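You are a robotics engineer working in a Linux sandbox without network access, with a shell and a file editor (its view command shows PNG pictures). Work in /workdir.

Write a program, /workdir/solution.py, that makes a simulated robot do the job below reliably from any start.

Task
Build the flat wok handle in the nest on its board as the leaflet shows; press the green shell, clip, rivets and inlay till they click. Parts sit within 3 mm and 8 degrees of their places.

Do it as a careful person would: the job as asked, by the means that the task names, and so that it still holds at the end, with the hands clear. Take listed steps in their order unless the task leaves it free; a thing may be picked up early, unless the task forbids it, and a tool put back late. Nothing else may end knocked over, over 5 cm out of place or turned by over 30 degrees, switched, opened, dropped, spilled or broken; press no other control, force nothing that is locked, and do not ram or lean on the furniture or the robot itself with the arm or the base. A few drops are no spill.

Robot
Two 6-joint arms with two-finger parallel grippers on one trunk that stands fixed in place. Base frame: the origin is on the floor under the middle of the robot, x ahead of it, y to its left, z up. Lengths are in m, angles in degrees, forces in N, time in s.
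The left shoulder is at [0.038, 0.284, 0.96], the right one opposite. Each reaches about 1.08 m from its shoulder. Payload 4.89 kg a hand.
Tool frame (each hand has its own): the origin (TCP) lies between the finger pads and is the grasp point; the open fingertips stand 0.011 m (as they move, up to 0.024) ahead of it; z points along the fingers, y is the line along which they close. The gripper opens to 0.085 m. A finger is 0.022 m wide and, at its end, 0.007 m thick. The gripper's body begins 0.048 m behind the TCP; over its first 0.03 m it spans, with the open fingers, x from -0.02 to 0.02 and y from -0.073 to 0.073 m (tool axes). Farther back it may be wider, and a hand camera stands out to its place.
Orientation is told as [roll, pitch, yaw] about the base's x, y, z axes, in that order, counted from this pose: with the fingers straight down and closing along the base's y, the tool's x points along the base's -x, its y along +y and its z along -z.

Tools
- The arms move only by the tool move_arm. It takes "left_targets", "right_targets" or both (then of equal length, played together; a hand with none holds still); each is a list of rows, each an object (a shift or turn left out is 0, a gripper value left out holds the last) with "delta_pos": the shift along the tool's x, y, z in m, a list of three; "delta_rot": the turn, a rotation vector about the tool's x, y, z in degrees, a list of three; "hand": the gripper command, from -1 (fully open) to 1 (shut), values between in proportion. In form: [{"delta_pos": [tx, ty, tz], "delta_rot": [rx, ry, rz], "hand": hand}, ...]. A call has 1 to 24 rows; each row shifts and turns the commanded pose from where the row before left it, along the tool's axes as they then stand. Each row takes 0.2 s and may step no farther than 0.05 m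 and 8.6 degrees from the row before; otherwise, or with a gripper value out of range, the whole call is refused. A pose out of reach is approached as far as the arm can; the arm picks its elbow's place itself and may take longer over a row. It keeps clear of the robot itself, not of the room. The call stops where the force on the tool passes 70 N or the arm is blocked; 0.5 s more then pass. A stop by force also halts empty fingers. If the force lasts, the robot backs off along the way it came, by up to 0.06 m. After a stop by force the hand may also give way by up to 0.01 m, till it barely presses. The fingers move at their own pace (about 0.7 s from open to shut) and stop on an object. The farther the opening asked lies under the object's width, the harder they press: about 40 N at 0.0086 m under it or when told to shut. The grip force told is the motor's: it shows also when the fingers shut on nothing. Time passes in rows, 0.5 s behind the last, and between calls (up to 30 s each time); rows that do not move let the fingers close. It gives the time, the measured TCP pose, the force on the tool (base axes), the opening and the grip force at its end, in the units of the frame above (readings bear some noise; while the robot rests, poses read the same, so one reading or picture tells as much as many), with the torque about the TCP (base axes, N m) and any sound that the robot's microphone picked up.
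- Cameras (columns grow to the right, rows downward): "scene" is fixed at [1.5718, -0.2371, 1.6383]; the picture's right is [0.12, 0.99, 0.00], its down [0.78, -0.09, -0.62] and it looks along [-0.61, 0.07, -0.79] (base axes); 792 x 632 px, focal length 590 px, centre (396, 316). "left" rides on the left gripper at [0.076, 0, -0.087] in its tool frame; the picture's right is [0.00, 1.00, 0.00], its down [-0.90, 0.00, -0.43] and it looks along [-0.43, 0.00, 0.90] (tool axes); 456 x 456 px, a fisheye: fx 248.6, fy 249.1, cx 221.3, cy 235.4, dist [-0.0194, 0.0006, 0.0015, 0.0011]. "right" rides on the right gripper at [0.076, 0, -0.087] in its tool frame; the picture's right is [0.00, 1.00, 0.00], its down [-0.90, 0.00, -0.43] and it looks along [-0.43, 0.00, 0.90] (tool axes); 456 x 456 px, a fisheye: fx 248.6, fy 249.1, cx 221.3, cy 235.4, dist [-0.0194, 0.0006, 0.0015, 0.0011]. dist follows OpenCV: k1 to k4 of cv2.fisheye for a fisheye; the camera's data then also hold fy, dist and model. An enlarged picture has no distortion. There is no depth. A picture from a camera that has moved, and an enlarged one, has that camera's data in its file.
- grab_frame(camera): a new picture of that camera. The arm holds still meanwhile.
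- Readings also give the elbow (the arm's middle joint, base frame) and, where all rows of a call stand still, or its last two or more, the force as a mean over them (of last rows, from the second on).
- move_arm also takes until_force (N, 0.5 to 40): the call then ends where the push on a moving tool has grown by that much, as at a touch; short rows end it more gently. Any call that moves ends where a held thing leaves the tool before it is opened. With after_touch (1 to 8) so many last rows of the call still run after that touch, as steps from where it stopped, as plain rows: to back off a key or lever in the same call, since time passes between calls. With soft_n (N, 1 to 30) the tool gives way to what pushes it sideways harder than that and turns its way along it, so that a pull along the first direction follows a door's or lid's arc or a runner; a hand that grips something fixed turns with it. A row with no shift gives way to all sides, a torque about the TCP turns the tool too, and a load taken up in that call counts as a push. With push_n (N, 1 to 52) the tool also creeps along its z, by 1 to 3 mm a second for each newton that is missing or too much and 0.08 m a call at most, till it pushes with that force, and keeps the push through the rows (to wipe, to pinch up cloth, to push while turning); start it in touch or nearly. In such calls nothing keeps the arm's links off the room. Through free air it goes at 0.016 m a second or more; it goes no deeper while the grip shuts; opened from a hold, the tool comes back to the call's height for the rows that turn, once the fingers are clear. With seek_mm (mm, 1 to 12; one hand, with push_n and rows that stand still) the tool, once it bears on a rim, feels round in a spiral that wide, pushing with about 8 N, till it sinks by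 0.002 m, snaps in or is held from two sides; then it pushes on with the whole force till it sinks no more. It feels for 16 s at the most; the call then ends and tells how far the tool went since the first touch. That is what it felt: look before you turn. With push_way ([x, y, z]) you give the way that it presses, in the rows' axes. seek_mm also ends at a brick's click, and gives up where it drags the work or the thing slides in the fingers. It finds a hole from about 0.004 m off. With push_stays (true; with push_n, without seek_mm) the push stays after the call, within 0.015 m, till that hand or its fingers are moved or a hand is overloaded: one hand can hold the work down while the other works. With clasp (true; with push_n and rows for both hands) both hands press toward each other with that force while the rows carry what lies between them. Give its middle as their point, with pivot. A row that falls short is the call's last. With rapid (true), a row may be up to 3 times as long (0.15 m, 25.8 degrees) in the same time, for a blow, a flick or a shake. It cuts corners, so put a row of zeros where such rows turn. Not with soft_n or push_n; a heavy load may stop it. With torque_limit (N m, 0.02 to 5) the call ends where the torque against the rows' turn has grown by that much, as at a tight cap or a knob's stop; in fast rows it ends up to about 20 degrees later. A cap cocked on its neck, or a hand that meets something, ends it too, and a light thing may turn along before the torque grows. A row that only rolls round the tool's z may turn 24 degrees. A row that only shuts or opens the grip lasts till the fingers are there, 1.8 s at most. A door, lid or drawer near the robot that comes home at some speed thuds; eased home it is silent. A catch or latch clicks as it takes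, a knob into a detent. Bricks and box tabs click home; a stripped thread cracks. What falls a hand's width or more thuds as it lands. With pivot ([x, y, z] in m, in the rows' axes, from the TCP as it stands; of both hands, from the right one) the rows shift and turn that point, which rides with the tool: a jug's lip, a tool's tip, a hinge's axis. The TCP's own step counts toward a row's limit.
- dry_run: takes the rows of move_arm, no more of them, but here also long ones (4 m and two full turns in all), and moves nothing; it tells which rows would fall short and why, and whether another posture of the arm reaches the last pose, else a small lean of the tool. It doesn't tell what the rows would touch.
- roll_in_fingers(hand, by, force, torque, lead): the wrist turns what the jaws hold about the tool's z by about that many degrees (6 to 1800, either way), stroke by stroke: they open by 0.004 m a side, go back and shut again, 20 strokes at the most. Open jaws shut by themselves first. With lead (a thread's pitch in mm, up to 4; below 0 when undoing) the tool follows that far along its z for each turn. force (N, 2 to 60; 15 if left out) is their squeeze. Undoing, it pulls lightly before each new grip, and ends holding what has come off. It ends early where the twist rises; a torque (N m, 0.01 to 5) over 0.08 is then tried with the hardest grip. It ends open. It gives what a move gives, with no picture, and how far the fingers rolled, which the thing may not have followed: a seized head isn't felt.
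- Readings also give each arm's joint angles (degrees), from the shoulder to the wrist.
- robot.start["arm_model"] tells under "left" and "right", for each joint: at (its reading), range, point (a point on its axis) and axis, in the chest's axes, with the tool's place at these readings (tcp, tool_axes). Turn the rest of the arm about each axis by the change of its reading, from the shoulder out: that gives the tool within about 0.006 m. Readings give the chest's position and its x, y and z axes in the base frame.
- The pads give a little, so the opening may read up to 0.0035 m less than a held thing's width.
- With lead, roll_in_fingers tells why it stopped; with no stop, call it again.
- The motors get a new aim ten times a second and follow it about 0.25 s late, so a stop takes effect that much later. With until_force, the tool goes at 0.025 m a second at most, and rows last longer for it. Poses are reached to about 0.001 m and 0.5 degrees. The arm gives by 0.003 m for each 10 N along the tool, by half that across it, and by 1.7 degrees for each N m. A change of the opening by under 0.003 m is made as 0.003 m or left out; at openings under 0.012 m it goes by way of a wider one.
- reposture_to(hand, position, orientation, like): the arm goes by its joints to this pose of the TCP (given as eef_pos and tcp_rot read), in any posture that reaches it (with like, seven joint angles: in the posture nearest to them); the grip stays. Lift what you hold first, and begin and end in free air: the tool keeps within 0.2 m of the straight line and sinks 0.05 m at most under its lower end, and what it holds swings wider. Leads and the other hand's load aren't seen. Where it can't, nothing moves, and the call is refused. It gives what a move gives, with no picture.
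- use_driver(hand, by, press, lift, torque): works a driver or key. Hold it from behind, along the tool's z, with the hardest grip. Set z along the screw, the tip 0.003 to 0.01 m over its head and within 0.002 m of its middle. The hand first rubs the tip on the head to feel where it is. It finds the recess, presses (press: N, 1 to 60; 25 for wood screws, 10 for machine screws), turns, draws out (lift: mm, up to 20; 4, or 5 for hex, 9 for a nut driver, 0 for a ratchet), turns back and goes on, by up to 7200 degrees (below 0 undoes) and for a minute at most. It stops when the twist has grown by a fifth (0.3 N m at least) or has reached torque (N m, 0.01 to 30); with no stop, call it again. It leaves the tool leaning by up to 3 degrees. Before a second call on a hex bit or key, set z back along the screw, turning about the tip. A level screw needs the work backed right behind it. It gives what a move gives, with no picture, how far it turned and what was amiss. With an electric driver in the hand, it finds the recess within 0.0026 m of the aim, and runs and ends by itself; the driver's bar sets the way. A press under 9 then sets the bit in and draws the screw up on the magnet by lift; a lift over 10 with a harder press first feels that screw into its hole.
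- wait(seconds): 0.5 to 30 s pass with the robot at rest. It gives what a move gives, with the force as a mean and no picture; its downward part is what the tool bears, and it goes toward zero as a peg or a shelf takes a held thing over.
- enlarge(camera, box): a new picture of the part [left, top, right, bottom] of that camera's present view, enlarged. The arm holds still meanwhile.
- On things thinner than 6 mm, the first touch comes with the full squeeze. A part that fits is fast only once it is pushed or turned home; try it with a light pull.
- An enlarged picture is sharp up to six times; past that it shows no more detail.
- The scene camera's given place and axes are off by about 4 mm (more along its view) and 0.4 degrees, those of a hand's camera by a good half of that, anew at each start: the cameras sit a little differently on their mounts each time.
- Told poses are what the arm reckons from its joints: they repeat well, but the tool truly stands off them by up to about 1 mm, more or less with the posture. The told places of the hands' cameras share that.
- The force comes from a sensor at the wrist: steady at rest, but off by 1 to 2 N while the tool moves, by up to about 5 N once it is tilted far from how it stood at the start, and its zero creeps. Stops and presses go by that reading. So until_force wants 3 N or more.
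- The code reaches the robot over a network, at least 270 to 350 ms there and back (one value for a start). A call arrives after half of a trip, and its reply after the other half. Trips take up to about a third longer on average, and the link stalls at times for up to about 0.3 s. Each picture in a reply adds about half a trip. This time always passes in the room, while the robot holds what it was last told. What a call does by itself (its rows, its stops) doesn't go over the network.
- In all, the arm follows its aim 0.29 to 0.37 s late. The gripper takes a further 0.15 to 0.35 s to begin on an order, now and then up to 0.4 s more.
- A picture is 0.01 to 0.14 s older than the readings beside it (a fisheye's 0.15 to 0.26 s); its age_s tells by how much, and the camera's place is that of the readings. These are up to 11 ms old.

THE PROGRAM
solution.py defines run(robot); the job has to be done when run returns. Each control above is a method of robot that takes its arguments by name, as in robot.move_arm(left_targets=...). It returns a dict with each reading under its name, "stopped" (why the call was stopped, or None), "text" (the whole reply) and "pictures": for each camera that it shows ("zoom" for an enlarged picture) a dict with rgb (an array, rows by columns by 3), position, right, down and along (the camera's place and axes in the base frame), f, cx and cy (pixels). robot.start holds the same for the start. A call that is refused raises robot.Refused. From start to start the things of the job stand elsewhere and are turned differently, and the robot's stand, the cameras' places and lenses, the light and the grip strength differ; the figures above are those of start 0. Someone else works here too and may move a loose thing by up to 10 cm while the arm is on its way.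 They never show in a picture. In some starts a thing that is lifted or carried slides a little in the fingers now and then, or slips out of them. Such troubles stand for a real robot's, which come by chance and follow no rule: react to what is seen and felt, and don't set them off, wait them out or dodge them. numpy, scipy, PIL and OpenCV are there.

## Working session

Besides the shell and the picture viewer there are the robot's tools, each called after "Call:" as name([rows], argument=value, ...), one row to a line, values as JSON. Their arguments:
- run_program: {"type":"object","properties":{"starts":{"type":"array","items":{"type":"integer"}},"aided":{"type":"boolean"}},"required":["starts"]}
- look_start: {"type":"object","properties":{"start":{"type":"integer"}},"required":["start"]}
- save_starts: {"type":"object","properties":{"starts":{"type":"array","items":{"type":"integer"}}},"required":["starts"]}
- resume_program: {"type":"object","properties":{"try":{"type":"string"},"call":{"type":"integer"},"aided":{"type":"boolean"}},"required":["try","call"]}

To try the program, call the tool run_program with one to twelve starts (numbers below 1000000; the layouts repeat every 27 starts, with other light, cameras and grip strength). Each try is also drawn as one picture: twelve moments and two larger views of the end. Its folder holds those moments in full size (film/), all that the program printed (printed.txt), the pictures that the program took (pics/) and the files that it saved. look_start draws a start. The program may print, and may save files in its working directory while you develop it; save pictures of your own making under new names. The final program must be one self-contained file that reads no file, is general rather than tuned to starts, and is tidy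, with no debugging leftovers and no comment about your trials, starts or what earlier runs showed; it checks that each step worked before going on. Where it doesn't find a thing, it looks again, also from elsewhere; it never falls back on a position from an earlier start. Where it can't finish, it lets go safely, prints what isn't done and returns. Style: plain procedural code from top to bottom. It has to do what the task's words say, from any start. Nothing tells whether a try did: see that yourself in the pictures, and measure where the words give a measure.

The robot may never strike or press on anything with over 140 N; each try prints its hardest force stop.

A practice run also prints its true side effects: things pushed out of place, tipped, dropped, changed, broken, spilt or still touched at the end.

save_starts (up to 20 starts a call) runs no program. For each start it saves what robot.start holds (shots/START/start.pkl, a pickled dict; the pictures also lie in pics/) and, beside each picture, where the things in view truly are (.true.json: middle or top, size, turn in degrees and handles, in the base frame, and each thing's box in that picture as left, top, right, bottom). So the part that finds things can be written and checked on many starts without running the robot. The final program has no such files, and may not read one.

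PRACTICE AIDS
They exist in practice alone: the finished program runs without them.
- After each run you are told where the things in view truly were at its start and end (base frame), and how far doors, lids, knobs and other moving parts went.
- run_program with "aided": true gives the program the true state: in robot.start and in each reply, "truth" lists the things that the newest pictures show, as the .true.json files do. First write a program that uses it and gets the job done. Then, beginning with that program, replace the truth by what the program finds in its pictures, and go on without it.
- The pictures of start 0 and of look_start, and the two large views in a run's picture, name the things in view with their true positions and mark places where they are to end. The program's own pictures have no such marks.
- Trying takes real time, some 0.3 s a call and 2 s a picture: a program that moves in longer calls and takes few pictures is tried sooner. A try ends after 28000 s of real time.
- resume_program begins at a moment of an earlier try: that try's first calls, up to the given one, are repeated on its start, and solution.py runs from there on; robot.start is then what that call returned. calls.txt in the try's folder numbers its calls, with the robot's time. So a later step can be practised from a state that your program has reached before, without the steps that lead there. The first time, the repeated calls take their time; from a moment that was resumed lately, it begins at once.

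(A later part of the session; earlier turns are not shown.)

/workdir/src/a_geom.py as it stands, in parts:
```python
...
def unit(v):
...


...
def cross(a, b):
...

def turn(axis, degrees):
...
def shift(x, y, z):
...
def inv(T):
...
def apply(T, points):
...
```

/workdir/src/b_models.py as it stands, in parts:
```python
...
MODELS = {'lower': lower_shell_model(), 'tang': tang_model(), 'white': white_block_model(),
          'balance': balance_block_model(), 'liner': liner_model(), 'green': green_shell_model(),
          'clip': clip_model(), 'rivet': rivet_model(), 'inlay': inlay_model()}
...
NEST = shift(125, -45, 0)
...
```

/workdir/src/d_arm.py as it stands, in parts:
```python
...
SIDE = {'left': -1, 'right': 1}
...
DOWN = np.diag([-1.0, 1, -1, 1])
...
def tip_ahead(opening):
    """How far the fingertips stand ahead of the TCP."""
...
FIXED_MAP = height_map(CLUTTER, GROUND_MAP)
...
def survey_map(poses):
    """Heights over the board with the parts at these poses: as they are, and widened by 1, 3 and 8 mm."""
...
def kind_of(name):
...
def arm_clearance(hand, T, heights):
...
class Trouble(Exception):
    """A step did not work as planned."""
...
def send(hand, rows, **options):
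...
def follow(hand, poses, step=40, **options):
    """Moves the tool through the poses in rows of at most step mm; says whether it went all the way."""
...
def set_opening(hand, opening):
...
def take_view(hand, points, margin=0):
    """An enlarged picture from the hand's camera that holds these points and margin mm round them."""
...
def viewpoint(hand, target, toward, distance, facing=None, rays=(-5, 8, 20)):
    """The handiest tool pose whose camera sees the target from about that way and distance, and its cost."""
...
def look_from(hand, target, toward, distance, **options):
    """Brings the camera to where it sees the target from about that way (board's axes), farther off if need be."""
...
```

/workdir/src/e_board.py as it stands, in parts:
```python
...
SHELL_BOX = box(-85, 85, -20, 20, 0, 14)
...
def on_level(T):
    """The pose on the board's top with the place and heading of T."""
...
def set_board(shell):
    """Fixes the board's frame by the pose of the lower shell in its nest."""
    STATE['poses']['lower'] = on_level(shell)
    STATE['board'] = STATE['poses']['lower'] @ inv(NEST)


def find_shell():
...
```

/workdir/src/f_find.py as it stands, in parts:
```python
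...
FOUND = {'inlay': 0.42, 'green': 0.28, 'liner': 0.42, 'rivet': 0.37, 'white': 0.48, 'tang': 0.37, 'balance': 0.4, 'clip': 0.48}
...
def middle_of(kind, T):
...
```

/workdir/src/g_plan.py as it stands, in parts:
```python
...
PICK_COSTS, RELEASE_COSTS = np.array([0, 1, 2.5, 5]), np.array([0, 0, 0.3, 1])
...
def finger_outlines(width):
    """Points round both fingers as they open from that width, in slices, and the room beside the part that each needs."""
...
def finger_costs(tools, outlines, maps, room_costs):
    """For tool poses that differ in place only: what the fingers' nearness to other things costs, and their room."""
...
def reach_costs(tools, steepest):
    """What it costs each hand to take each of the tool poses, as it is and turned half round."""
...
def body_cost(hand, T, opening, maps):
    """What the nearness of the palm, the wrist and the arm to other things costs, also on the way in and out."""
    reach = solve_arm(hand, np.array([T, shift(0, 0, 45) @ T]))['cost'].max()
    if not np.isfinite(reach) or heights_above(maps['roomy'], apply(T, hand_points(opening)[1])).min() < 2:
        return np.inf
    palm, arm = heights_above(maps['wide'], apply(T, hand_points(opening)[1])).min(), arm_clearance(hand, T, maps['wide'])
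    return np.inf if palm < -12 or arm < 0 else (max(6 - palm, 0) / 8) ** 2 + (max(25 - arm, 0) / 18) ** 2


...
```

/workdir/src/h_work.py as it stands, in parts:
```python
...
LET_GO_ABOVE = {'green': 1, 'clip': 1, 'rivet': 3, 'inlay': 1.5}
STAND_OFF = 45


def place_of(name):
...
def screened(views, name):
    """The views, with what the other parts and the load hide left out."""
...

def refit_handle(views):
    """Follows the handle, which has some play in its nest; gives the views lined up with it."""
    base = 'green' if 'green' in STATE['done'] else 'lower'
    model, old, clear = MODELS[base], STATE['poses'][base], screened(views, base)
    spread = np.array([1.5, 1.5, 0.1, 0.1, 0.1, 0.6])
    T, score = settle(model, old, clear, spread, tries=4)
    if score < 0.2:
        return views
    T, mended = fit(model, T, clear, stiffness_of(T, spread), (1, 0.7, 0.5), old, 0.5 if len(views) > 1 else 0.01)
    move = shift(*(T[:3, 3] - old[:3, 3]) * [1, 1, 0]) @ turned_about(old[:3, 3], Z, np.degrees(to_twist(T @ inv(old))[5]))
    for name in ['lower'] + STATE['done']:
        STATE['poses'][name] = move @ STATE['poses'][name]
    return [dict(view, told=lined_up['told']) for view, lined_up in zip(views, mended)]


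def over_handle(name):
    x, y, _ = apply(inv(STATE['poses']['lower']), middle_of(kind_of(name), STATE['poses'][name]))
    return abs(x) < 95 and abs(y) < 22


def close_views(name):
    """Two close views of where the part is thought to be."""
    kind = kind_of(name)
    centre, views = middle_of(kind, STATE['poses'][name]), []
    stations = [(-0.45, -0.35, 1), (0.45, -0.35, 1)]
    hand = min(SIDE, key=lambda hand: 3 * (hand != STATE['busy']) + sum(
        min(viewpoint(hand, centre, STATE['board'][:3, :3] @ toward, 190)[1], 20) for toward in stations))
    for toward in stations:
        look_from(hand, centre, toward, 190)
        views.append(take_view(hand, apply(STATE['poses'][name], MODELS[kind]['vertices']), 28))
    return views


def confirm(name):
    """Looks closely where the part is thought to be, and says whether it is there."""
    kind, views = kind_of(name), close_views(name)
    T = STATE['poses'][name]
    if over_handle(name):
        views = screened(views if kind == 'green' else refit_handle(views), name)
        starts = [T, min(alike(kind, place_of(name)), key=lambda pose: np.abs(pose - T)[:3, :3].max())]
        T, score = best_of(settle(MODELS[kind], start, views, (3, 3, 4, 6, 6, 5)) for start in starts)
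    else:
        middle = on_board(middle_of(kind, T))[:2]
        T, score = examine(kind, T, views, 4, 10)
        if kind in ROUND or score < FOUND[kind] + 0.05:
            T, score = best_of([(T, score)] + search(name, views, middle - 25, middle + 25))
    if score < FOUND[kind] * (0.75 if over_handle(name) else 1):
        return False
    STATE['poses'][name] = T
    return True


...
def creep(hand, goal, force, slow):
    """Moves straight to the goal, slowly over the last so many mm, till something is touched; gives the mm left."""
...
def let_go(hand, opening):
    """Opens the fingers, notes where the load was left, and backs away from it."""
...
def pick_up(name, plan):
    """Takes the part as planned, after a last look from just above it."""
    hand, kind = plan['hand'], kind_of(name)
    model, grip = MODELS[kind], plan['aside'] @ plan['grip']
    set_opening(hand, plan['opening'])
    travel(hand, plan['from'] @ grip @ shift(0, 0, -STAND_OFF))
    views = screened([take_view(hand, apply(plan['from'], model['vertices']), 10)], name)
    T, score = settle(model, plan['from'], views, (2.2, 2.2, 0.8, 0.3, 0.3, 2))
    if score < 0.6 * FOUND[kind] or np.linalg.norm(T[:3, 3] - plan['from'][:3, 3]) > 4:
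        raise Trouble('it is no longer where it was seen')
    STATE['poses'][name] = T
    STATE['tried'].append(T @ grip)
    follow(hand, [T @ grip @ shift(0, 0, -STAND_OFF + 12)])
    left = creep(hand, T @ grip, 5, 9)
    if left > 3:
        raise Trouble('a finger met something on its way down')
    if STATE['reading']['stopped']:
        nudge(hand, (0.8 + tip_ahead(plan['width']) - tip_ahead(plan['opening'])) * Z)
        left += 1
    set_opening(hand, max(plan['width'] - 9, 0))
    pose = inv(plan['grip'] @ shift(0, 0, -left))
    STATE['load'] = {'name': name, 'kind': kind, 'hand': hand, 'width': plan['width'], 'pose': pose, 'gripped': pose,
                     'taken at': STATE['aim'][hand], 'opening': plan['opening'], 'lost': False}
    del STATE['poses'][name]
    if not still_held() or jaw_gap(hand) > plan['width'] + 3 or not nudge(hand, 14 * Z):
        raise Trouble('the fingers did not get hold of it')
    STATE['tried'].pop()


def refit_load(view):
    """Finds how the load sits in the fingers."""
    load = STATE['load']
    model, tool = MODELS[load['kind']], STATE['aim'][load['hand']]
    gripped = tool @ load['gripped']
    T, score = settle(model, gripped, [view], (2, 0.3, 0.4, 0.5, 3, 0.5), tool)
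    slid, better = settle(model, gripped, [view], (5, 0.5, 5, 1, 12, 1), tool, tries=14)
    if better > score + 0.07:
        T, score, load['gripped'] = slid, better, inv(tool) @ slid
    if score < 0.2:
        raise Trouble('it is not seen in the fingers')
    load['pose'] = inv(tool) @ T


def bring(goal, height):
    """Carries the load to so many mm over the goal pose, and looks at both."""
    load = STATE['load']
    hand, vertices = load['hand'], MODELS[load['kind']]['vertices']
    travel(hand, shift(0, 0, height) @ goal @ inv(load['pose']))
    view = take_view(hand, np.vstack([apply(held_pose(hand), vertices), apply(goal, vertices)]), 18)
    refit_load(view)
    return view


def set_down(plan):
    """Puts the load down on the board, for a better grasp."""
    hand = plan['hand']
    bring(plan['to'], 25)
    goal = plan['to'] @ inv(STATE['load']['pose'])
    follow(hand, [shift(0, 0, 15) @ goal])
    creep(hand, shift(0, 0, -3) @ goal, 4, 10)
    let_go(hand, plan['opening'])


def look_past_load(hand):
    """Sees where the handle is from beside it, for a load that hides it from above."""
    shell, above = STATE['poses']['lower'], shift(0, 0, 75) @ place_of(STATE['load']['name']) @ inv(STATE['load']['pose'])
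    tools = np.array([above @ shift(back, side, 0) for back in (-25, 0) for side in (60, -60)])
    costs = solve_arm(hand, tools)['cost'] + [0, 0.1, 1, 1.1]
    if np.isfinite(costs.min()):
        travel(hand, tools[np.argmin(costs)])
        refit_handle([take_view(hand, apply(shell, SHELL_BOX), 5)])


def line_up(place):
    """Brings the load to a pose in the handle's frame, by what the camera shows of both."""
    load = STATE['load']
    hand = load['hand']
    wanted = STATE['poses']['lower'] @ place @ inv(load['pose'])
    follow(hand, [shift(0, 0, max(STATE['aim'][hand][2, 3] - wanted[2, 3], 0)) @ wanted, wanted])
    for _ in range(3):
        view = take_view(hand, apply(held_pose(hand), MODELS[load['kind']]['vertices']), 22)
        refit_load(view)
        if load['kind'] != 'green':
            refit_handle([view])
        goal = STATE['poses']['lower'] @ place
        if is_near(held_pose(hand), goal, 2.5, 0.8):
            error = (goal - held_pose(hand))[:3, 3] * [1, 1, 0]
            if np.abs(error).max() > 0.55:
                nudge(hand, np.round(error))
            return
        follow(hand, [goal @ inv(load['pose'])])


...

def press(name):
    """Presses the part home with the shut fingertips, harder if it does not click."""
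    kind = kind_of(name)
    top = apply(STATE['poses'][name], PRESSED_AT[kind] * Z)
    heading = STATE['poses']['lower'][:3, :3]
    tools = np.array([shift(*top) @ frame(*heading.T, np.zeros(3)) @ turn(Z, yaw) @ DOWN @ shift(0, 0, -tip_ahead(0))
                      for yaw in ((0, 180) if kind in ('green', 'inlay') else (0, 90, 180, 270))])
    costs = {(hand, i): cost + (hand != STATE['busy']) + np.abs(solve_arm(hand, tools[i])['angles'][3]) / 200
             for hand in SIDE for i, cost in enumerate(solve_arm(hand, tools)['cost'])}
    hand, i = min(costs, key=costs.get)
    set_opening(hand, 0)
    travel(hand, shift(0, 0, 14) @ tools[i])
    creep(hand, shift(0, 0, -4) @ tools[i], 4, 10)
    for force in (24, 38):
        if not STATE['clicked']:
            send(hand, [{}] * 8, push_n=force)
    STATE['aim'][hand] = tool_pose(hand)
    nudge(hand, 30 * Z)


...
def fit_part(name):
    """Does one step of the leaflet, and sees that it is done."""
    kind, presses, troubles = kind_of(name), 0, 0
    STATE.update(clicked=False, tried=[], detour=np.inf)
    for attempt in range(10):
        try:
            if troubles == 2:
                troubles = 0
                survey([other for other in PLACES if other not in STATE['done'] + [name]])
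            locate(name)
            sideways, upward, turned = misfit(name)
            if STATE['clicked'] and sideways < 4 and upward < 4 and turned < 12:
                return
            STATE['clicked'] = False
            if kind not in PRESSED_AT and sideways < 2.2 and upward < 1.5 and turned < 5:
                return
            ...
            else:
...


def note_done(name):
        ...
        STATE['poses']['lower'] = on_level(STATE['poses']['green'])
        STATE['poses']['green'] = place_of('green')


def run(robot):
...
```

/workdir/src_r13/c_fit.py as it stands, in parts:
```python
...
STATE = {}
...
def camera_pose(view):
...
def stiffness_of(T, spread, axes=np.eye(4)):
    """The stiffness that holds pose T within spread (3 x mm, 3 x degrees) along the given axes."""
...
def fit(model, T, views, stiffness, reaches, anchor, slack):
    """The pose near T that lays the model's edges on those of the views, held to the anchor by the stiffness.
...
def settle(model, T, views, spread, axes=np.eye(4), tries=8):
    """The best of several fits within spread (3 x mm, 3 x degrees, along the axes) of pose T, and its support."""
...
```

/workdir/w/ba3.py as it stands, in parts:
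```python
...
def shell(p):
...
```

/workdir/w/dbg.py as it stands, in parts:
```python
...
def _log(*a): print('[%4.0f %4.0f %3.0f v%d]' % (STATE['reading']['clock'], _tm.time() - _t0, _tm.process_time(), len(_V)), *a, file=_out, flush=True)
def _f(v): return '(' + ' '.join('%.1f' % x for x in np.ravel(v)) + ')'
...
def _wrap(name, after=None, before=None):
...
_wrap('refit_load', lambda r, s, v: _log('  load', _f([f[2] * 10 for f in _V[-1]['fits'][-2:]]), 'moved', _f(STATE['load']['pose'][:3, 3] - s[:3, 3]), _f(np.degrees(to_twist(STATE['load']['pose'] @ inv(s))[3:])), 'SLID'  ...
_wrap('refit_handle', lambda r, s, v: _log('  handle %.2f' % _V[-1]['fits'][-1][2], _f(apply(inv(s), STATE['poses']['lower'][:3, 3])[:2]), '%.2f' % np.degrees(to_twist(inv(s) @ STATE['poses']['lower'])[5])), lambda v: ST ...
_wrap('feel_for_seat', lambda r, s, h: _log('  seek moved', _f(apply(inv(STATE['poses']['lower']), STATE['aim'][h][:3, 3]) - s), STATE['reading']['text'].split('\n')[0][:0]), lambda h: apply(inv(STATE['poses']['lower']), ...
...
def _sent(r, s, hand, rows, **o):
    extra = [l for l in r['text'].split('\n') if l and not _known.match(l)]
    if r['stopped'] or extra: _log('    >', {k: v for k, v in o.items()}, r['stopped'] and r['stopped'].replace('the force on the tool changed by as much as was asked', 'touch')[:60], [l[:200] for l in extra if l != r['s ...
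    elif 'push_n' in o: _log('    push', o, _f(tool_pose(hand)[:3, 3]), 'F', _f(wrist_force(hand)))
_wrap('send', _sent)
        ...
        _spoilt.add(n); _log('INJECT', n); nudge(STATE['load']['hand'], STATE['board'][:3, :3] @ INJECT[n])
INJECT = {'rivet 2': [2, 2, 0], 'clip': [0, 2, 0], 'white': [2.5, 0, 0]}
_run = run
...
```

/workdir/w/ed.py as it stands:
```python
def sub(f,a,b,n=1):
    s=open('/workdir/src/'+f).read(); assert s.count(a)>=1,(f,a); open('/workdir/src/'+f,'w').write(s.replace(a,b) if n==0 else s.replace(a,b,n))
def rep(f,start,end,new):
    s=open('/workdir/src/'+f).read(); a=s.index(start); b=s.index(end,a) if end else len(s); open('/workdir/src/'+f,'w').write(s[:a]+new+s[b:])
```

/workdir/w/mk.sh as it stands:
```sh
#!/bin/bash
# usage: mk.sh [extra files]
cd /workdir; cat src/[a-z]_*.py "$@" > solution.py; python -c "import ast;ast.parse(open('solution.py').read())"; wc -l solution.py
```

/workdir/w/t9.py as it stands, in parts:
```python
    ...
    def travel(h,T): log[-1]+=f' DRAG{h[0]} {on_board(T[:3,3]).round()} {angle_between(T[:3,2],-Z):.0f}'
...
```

```bash
cd /workdir; cp -r src src_r15; cat > w/e1.py <<'EOF'
exec(open('/workdir/w/ed.py').read())
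rep('h_work.py','def refit_handle(views):','def over_handle', '''def refit_handle(views, whole=False):
    """Follows the handle, which has play in its nest on a loose board; gives the views lined up with it.

    Views of a piece tell little of where it is lengthwise, so for them that is taken from the last views of the whole.
    """
    base = 'green' if 'green' in STATE['done'] else 'lower'
    model, old, clear = MODELS[base], STATE['poses'][base], screened(views, base)
    start = old @ shift(apply(inv(old), STATE['handle seen at'])[0], 0, 0)
    spread = np.array([6, 5, 0.1, 0.1, 0.1, 1.5] if whole else [1.5, 1.5, 0.1, 0.1, 0.1, 0.6])
    T, score = settle(model, start, clear, spread, tries=10 if whole else 4)
    if score < 0.2:
        return views
    slack = 0.5 if len(views) > 1 else 0.01
    T, mended = fit(model, T, clear, stiffness_of(T, spread), (1, 0.7, 0.5), start, slack)
    move = on_level(T) @ inv(on_level(old))
    for name in ['lower'] + STATE['done']:
        STATE['poses'][name] = move @ STATE['poses'][name]
    if whole:
        STATE['handle seen at'] = T[:3, 3]
    return [dict(view, told=lined_up['told']) for view, lined_up in zip(views, mended)]


''')
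rep('h_work.py','def close_views(name):','def confirm', '''def close_views(name):
    """Two close views of where the part is thought to be; where that is on the handle, the handle is found anew."""
    kind = kind_of(name)
    centre, views, of_handle = middle_of(kind, STATE['poses'][name]), [], []
    stations = [(-0.45, -0.35, 1), (0.45, -0.35, 1)]
    hand = min(SIDE, key=lambda hand: 3 * (hand != STATE['busy']) + sum(
        min(viewpoint(hand, centre, STATE['board'][:3, :3] @ toward, 190)[1], 20) for toward in stations))
    for toward in stations:
        look_from(hand, centre, toward, 190)
        views.append(take_view(hand, apply(STATE['poses'][name], MODELS[kind]['vertices']), 28))
        if over_handle(name) and kind != 'green':
            of_handle.append(take_view(hand, apply(STATE['poses']['lower'], SHELL_BOX), 14))
    if not of_handle:
        return views
    refit_handle(of_handle, whole=True)
    return refit_handle(views)


''')
sub('h_work.py',"views = screened(views if kind == 'green' else refit_handle(views), name)","views = screened(views, name)")
sub('h_work.py',"refit_handle([take_view(hand, apply(shell, SHELL_BOX), 5)])","refit_handle([take_view(hand, apply(shell, SHELL_BOX), 5)], whole=True)")
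sub('e_board.py',"""    STATE['board'] = STATE['poses']['lower'] @ inv(NEST)
""","""    STATE['board'] = STATE['poses']['lower'] @ inv(NEST)
    STATE['handle seen at'] = shell[:3, 3]
""")
sub('h_work.py',"""        STATE['poses']['green'] = place_of('green')
""","""        STATE['poses']['green'] = place_of('green')
        STATE['handle seen at'] = STATE['poses']['lower'][:3, 3]
""")
sub('h_work.py',"""    if score < 0.6 * FOUND[kind] or np.linalg.norm(T[:3, 3] - plan['from'][:3, 3]) > 4:
        raise Trouble('it is no longer where it was seen')
    STATE['poses'][name] = T
    STATE['tried'].append(T @ grip)
""","""    STATE['tried'].append(plan['from'] @ grip)
    if score < 0.45 * FOUND[kind] or np.linalg.norm(T[:3, 3] - plan['from'][:3, 3]) > 4:
        raise Trouble('it is no longer where it was seen')
    STATE['poses'][name] = T
""")
rep('h_work.py','def refit_load(view):','def bring', '''def refit_load(view):
    """Finds how the load sits in the fingers; it has slid in them only if it shows elsewhere in the picture."""
    load = STATE['load']
    model, tool = MODELS[load['kind']], STATE['aim'][load['hand']]
    gripped, tilt = tool @ load['gripped'], 0.5 if load['kind'] == 'rivet' else 3
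    T, score = settle(model, gripped, [view], (2, 0.3, 0.4, 0.5, tilt, 0.5), tool)
    slid, better = settle(model, gripped, [view], (2.5, 0.5, 6, 1, 4 * tilt, 1), tool, tries=14)
    before, after = (apply(pose, model['vertices']) for pose in (gripped, slid))
    in_sight = np.linalg.norm(cross(after - before, unit(before - camera_pose(view)[:3, 3])), axis=1).max()
    if better > score + 0.07 and in_sight > 1.5:
        T, score, load['gripped'] = slid, better, inv(tool) @ slid
    if score < 0.2:
        raise Trouble('it is not seen in the fingers')
    load['pose'] = inv(tool) @ T


''')
sub('h_work.py',"""    wanted = STATE['poses']['lower'] @ place @ inv(load['pose'])
    follow(hand, [shift(0, 0, max(STATE['aim'][hand][2, 3] - wanted[2, 3], 0)) @ wanted, wanted])
""","""    wanted = tool_for(STATE['poses']['lower'] @ place)
    follow(hand, [shift(0, 0, max(STATE['aim'][hand][2, 3] - wanted[2, 3], 0)) @ wanted, wanted])
""")
sub('h_work.py',"        follow(hand, [goal @ inv(load['pose'])])\n","        follow(hand, [tool_for(goal)])\n")
sub('h_work.py',"def bring(goal, height):",'''def tool_for(goal):
    """The tool's pose that has the load at the goal pose, if the arm stays clear of the bench there."""
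    load = STATE['load']
    tool = goal @ inv(load['pose'])
    if arm_clearance(load['hand'], tool, FIXED_MAP) < 8:
        raise Trouble('it has turned too far in the fingers')
    return tool


def bring(goal, height):''')
sub('h_work.py',"""    goal = plan['to'] @ inv(STATE['load']['pose'])
    follow(hand, [shift(0, 0, 15) @ goal])
""","""    above = tool_for(shift(0, 0, 15) @ plan['to'])
    follow(hand, [above])
""")
sub('h_work.py',"    creep(hand, shift(0, 0, -3) @ goal, 4, 10)\n","    creep(hand, shift(0, 0, -18) @ above, 4, 10)\n")
sub('h_work.py',"def press(name):",'''def square_up():
    """Pinches both shells at the neck, so that the green one lies flush on the lower one and the clip will fit."""
    maps = survey_map({name: T for name, T in STATE['poses'].items() if not over_handle(name)})
    tools = np.array([STATE['poses']['lower'] @ shift(x, 0, 3 + tip_ahead(SHELL_WIDTH)) @ DOWN for x in (-58, -48, -68)])
    costs, rooms = finger_costs(tools, finger_outlines(SHELL_WIDTH), maps, PICK_COSTS)
    costs = costs + reach_costs(tools, 10) + np.array([hand != STATE['busy'] for hand in SIDE])[:, None, None]
    if np.isfinite(costs.min()):
        h, flip, i = np.unravel_index(np.argmin(costs), costs.shape)
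        hand, tool, opening = list(SIDE)[h], tools[i] @ turn(Z, 180 * flip), SHELL_WIDTH + 2 * rooms[i]
        set_opening(hand, opening)
        travel(hand, shift(0, 0, 35) @ tool)
        if creep(hand, tool, 5, 24) < 2.5:
            set_opening(hand, SHELL_WIDTH - 9)
        let_go(hand, opening)


def press(name):''')
sub('h_work.py',"STAND_OFF = 45\n","STAND_OFF, SHELL_WIDTH = 45, 36\n")
sub('h_work.py','''    """Presses the part home with the shut fingertips, harder if it does not click."""
    kind = kind_of(name)
''','''    """Presses the part home with the shut fingertips, harder if it does not click.

    The arm strays outward as it gives under the load, so the push leans a little toward the shoulder.
    """
    kind = kind_of(name)
    if kind == 'green':
        square_up()
''')
sub('h_work.py',"""    for force in (24, 38):
        if not STATE['clicked']:
            send(hand, [{}] * 8, push_n=force)
""","""    way = unit(0.12 * unit((STATE['shoulder'][hand] - top) * [1, 1, 0]) - Z) @ tools[i, :3, :3]
    for force in (24, 38):
        if not STATE['clicked']:
            send(hand, [{}] * 8, push_n=force, push_way=way.tolist())
""")
sub('h_work.py',"if STATE['clicked'] and sideways < 4 and upward < 4 and turned < 12:","if STATE['clicked'] and sideways < 8 and upward < 4 and turned < 12:")
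sub('g_plan.py',"(max(25 - arm, 0) / 18) ** 2","(max(35 - arm, 0) / 16) ** 2")
s=open('/workdir/w/dbg.py').read()
s=s.replace("""_wrap('refit_handle', lambda r, s, v: _log('  handle %.2f' %""","""_wrap('square_up', lambda r, s: _log('squared'))
_wrap('refit_handle', lambda r, s, v, whole=0: _log('  whole' * whole, '  handle %.2f' %""").replace("lambda v: STATE['poses']['lower'])","lambda v, whole=0: STATE['poses']['lower'])").replace("_V[-1]['fits'][-1][2], _f(apply(inv(s)","_V[v[-1]['id']]['fits'][-1][2], _f(apply(inv(s)")
s=s.replace("INJECT = {'rivet 2': [2, 2, 0], 'clip': [0, 2, 0], 'white': [2.5, 0, 0]}","INJECT = {}")
s=s.replace("{k: v for k, v in o.items()}","{k: v for k, v in o.items() if k != 'push_way'}").replace("_log('    push', o,","_log('    push', o['push_n'],")
open('/workdir/w/dbg.py','w').write(s)
EOF
python w/e1.py; w/mk.sh w/dbg.py; cat w/t9.py | head -40
```

```text
1888 solution.py
exec(open('/workdir/w/t4.py').read().split('def work')[0])
P=pickle.load(open('/workdir/w/poses2.pkl','rb'))
def desc(p):
    a,b=p['from']@p['grip'],p['to']@p['grip']
    return f"{p['hand'][0]}{p['cost']:.0f}{'A'*bool(abs(p['aside'][1,3])>.1)} w{p['width']:.0f}+{(p['opening']-p['width'])/2:.0f}/{(p['release']-p['width'])/2:.0f} {angle_between(a[:3,2],-Z):.0f}>{angle_between(b[:3,2],-Z):.0f}"
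def work(r):
    d=setup(r); STATE['poses']=dict(P[r]); STATE['busy']='right'; log=[]; t0=time.time()
    global pick_up,insert,set_down,set_opening,travel,creep,follow,nudge,tool_pose
    set_opening=creep=follow=nudge=lambda *a,**k:0
    tool_pose=lambda h: np.eye(4)
    def travel(h,T): log[-1]+=f' DRAG{h[0]} {on_board(T[:3,3]).round()} {angle_between(T[:3,2],-Z):.0f}'
    def pick_up(name,p): log[-1]+=' '+desc(p); STATE['busy']=p['hand']; STATE['n']=name
    def insert(name,p): STATE['poses'][name]=p['to']; log[-1]+='.'
    def set_down(p):
        k=kind_of(STATE['n']); STATE['poses'][STATE['n']]=lowered_to(k,min(levelled(k,p['to']),key=lambda T:np.abs(T-p['to'])[:3,:3].sum()),0)
    for name in PLACES:
        log.append(name[:2]); t=time.time(); STATE.update(tried=[],detour=np.inf)
        try:
            for i in range(5):
                move_part(name,32 if i%3<2 else 60)
                if log[-1][-1]=='.': break
            else: log[-1]+='!!LOOP'
        except Trouble as e: log[-1]+=' !!NONE'; STATE['poses'][name]=place_of(name)
        if time.time()-t>3: log[-1]+=f'({time.time()-t:.0f}s)'
    print(r[9:],'|'.join(log),round(time.time()-t0),flush=True)
if __name__=='__main__':
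  with mp.Pool(2) as p: p.map(work,[r for r in RUNS if len(sys.argv)<2 or r[9:] in sys.argv],1)
```

```bash
cd /workdir; sed -i "s/FIXED_MAP) < 8:/FIXED_MAP) < 3:/" src/h_work.py; w/mk.sh w/dbg.py; timeout 550 python w/t9.py 2>&1 | cut -c1-330; free -m; nproc
```

```text
1888 solution.py
9 ta r0 w2+7/7 0>0.|wh r4 w48+7/4 37>0.|ba r6 w27+4/7 3>0.|li r2 w15+7/7 15>15.|gr l12 w36+7/7 30>30.|cl r2 w41+7/7 0>0 r13 w41+7/7 30>60 r2 w41+7/7 8>8.(5s)|ri r1 w12+7/7 19>7 r4 w12+7/7 7>60.(5s)|ri r1 w12+7/7 19>7 r4 w12+7/7 7>60.(5s)|in r2 w24+7/7 0>0. 19
27 ta r0 w2+7/7 0>0.|wh r1 w23+7/7 0>0.|ba r2 w27+7/7 0>0.|li r1 w15+7/7 0>0.|gr r2 w36+7/7 7>8.|cl r10 w41+7/7 56>23.|ri r1 w12+7/7 1>1 r1 w12+7/7 4>22 r4 w12+7/7 7>60.(16s)|ri r3 w12+7/7 1>27 r4 w12+7/7 7>60.|in r2 w24+7/7 0>0. 23
28 ta r0 w2+7/7 0>0.|wh r2 w23+7/7 14>0.|ba r3 w27+7/7 0>0.|li r3 w15+7/7 30>30.|gr r4 w36+7/7 22>23.|cl r1 w41+7/7 0>0 r13 w41+7/7 60>30.(3s)|ri r1 w12+7/7 19>7 r4 w12+7/7 7>60.(5s)|ri r1 w12+7/7 4>22 r4 w12+7/7 7>60.(4s)|in r2 w24+7/7 0>0. 15
38 ta r1 w2+7/7 18>15.|wh r4 w23+7/7 0>0.|ba r2 w27+7/7 2>0.|li r1 w15+7/7 0>0.|gr r2 w36+7/7 15>15.|cl r1 w41+7/7 0>0 r11 w41+7/7 30>60 r2 w41+7/7 0>0.(5s)|ri r1 w12+7/7 4>22 r4 w12+7/7 7>60.(5s)|ri r2 w12+4/7 19>7 r4 w12+7/7 7>60.(6s)|in r2 w24+7/7 0>0. 18
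43 ta l2 w2+7/7 0>0.|wh r2 w23+7/7 0>0.|ba r2 w27+7/7 0>0.|li r2 w15+7/7 15>15.|gr l5 w36+7/7 22>23.|cl r12 w41+7/7 67>23.|ri r2 w12+7/7 19>7 r4 w12+7/7 7>60.(5s)|ri r1 w12+7/7 19>7 r4 w12+7/7 7>60.(5s)|in r2 w24+7/7 0>0. 14
52 ta r0 w2+7/7 0>0.|wh r1 w23+7/7 0>0.|ba r2 w27+7/7 0>0.|li r8 w15+7/7 15>75.|gr r1 w36+7/7 0>0.|cl r11 w41+7/7 67>23.|ri r1 w12+7/7 4>22 r4 w12+7/7 7>60.(6s)|ri r1 w12+7/7 1>27 r4 w12+7/7 7>60.(6s)|in r2 w24+7/7 0>0. 16
47 ta r0 w2+7/7 0>0.|wh r1 w23+7/7 0>0.|ba r2 w27+7/7 0>0.|li r1 w15+7/7 0>0.|gr r1 w36+7/7 0>0.|cl r4 w41+7/7 16>8 r14 w41+7/7 60>30.|ri r1 w12+7/7 1>27 r4 w12+7/7 7>60.(4s)|ri r6 w12+7/7 52>15 r1 w12+7/7 4>22 r4 w12+7/7 7>60.(13s)|in r2 w24+7/7 0>0. 23
31 ta r0 w2+7/7 0>0.|wh r1 w23+7/7 0>0.|ba r8 w27+7/7 20>30.|li r1 w15+7/7 0>0.|gr r1 w36+7/7 0>0.|cl r1 w41+7/7 0>0 r13 w41+7/7 60>30.(4s)|ri r1 w12+7/7 4>22 r4 w12+7/7 7>60.(6s)|ri r4 w12+7/7 7>60.|in r2 w24+7/7 0>0. 15
32 ta r1 w2+7/7 0>0.|wh r3 w48+7/4 29>0.|ba r3 w27+7/7 23>0.|li r2 w15+7/7 15>15.|gr r6 w36+7/7 38>38 r1 w36+7/7 0>0.|cl r1 w41+7/7 0>0 r16 w41+7/7 60>30.(4s)|ri r1 w12+7/7 19>7 r5 w12+7/7 7>60.(5s)|ri r2 w12+7/7 6>32 r4 w12+7/7 7>60.(5s)|in r2 w24+7/7 0>0. 20
33 ta r0 w2+7/7 0>0.|wh r4 w48+7/4 34>0.|ba r2 w27+7/7 0>0.|li r1 w15+7/7 0>0.|gr r2 w36+7/7 8>8.|cl r1 w41+7/7 0>0 r13 w41+7/7 60>30.(6s)|ri l2 w12+7/7 4>22 r5 w12+7/7 7>60.(8s)|ri r2 w12+7/7 6>32 r4 w12+7/7 7>60.(9s)|in r2 w24+7/7 0>0. 27
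34 ta r0 w2+7/7 0>0.|wh r2 w23+7/7 0>0.|ba r6 w27+7/7 25>0.|li r1 w15+7/7 0>0.|gr r5 w36+7/7 30>30.|cl l3 w41+7/7 7>8 r14 w41+7/7 60>30.(5s)|ri r1 w12+7/7 19>7 r4 w12+7/7 7>60.(8s)|ri r1 w12+7/7 14>12 r4 w12+7/7 7>60.(8s)|in r2 w24+7/7 0>0. 25
29 ta r0 w2+7/7 0>0.|wh r1 w23+7/7 0>0.|ba r5 w27+7/7 25>0.|li r1 w15+7/7 0>0.|gr r2 w36+7/7 7>8.|cl r1 w41+7/7 0>0 r13 w41+7/7 60>30.(4s)|ri r1 w12+7/7 4>22 r4 w12+7/7 7>60.(6s)|ri DRAGr [-257.   60.   42.] 0 r10 w12+2/7 15>8 r4 w12+7/7 7>60.(106s)|in r2 w24+7/7 0>0. 120
35 ta r0 w2+7/7 0>0.|wh r1 w23+7/7 0>0.|ba r2 w27+7/7 0>0.|li r1 w15+7/7 0>0.|gr r1 w36+7/7 0>0.|cl r1 w41+7/7 0>0 r13 w41+7/7 60>30.(5s)|ri r5 w12+4/7 2>3 r4 w12+7/7 7>60.(18s)|ri r1 w12+7/7 4>22 r4 w12+7/7 7>60.(10s)|in r2 w24+7/7 0>0. 37
40 ta r0 w2+7/7 0>0.|wh r1 w23+7/7 0>0.|ba r2 w27+7/7 0>0.|li r2 w15+7/7 15>15.|gr r3 w36+7/7 15>15.|cl r9 w41+7/7 62>15.|ri r1 w12+7/7 4>22 r5 w12+7/7 7>60.(9s)|ri r7 w15+7/7 16>4 r1 w12+7/7 4>22 r4 w12+7/7 7>60.(30s)|in r2 w24+7/7 0>0. 46
42 ta r0 w2+7/7 0>0.|wh r1 w23+7/7 0>0.|ba r3 w27+7/7 14>0.|li r1 w15+7/7 0>0.|gr r2 w36+7/7 0>0.|cl r1 w41+7/7 0>0 r13 w41+7/7 60>30.(5s)|ri r4 w12+7/7 7>60.|ri r1 w12+7/7 4>22 r4 w12+7/7 7>60.(6s)|in r2 w24+7/7 0>0. 17
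45 ta r0 w2+7/7 0>0.|wh r1 w23+7/7 0>0.|ba r2 w27+7/7 1>0.|li r1 w15+7/7 0>0.|gr r2 w36+7/7 8>8.|cl r3 w41+7/7 0>0 r16 w41+7/7 60>30.(7s)|ri r2 w12+7/7 19>7 r5 w12+7/7 7>60.(7s)|ri r2 w12+4/7 4>22 r4 w12+7/7 7>60.(8s)|in r2 w24+7/7 0>0. 26
37 ta r0 w2+7/7 0>0.|wh r1 w23+7/7 0>0.|ba r2 w27+7/7 0>0.|li r1 w15+7/7 0>0.|gr r2 w36+7/7 8>8.|cl r2 w41+7/7 0>0 r13 w41+7/7 60>30.(7s)|ri DRAGr [-189.   96.   50.] 15 l12 w12+7/7 19>7 r5 w12+7/7 7>60.(98s)|ri r4 w12+7/7 7>60.|in r2 w24+7/7 0>0. 110
49 ta r0 w2+7/7 0>0.|wh r1 w23+7/7 0>0.|ba r2 w27+7/7 0>0.|li r1 w15+7/7 0>0.|gr r2 w36+7/7 15>15.|cl r3 w41+7/7 16>15 r13 w41+7/7 60>30.(4s)|ri r3 w12+4/7 2>3 r4 w12+7/7 7>60.(12s)|ri r1 w12+7/7 4>22 r4 w12+7/7 7>60.(7s)|in r2 w24+7/7 0>0. 27
51 ta r0 w2+7/7 0>0.|wh r3 w48+7/4 0>0.|ba r2 w27+7/7 3>0.|li r1 w15+7/7 0>0.|gr r1 w36+7/7 0>0.|cl r3 w41+7/7 0>0 r13 w41+7/7 60>30.(4s)|ri r1 w12+7/7 4>22 r4 w12+7/7 7>60.(6s)|ri r1 w12+7/7 4>22 r4 w12+7/7 7>60.(5s)|in r2 w24+7/7 0>0. 21
               total        used        free      shared  buff/cache   available
Mem:            3984         391        3307          13         512        3592
Swap:              0           0           0
2
```

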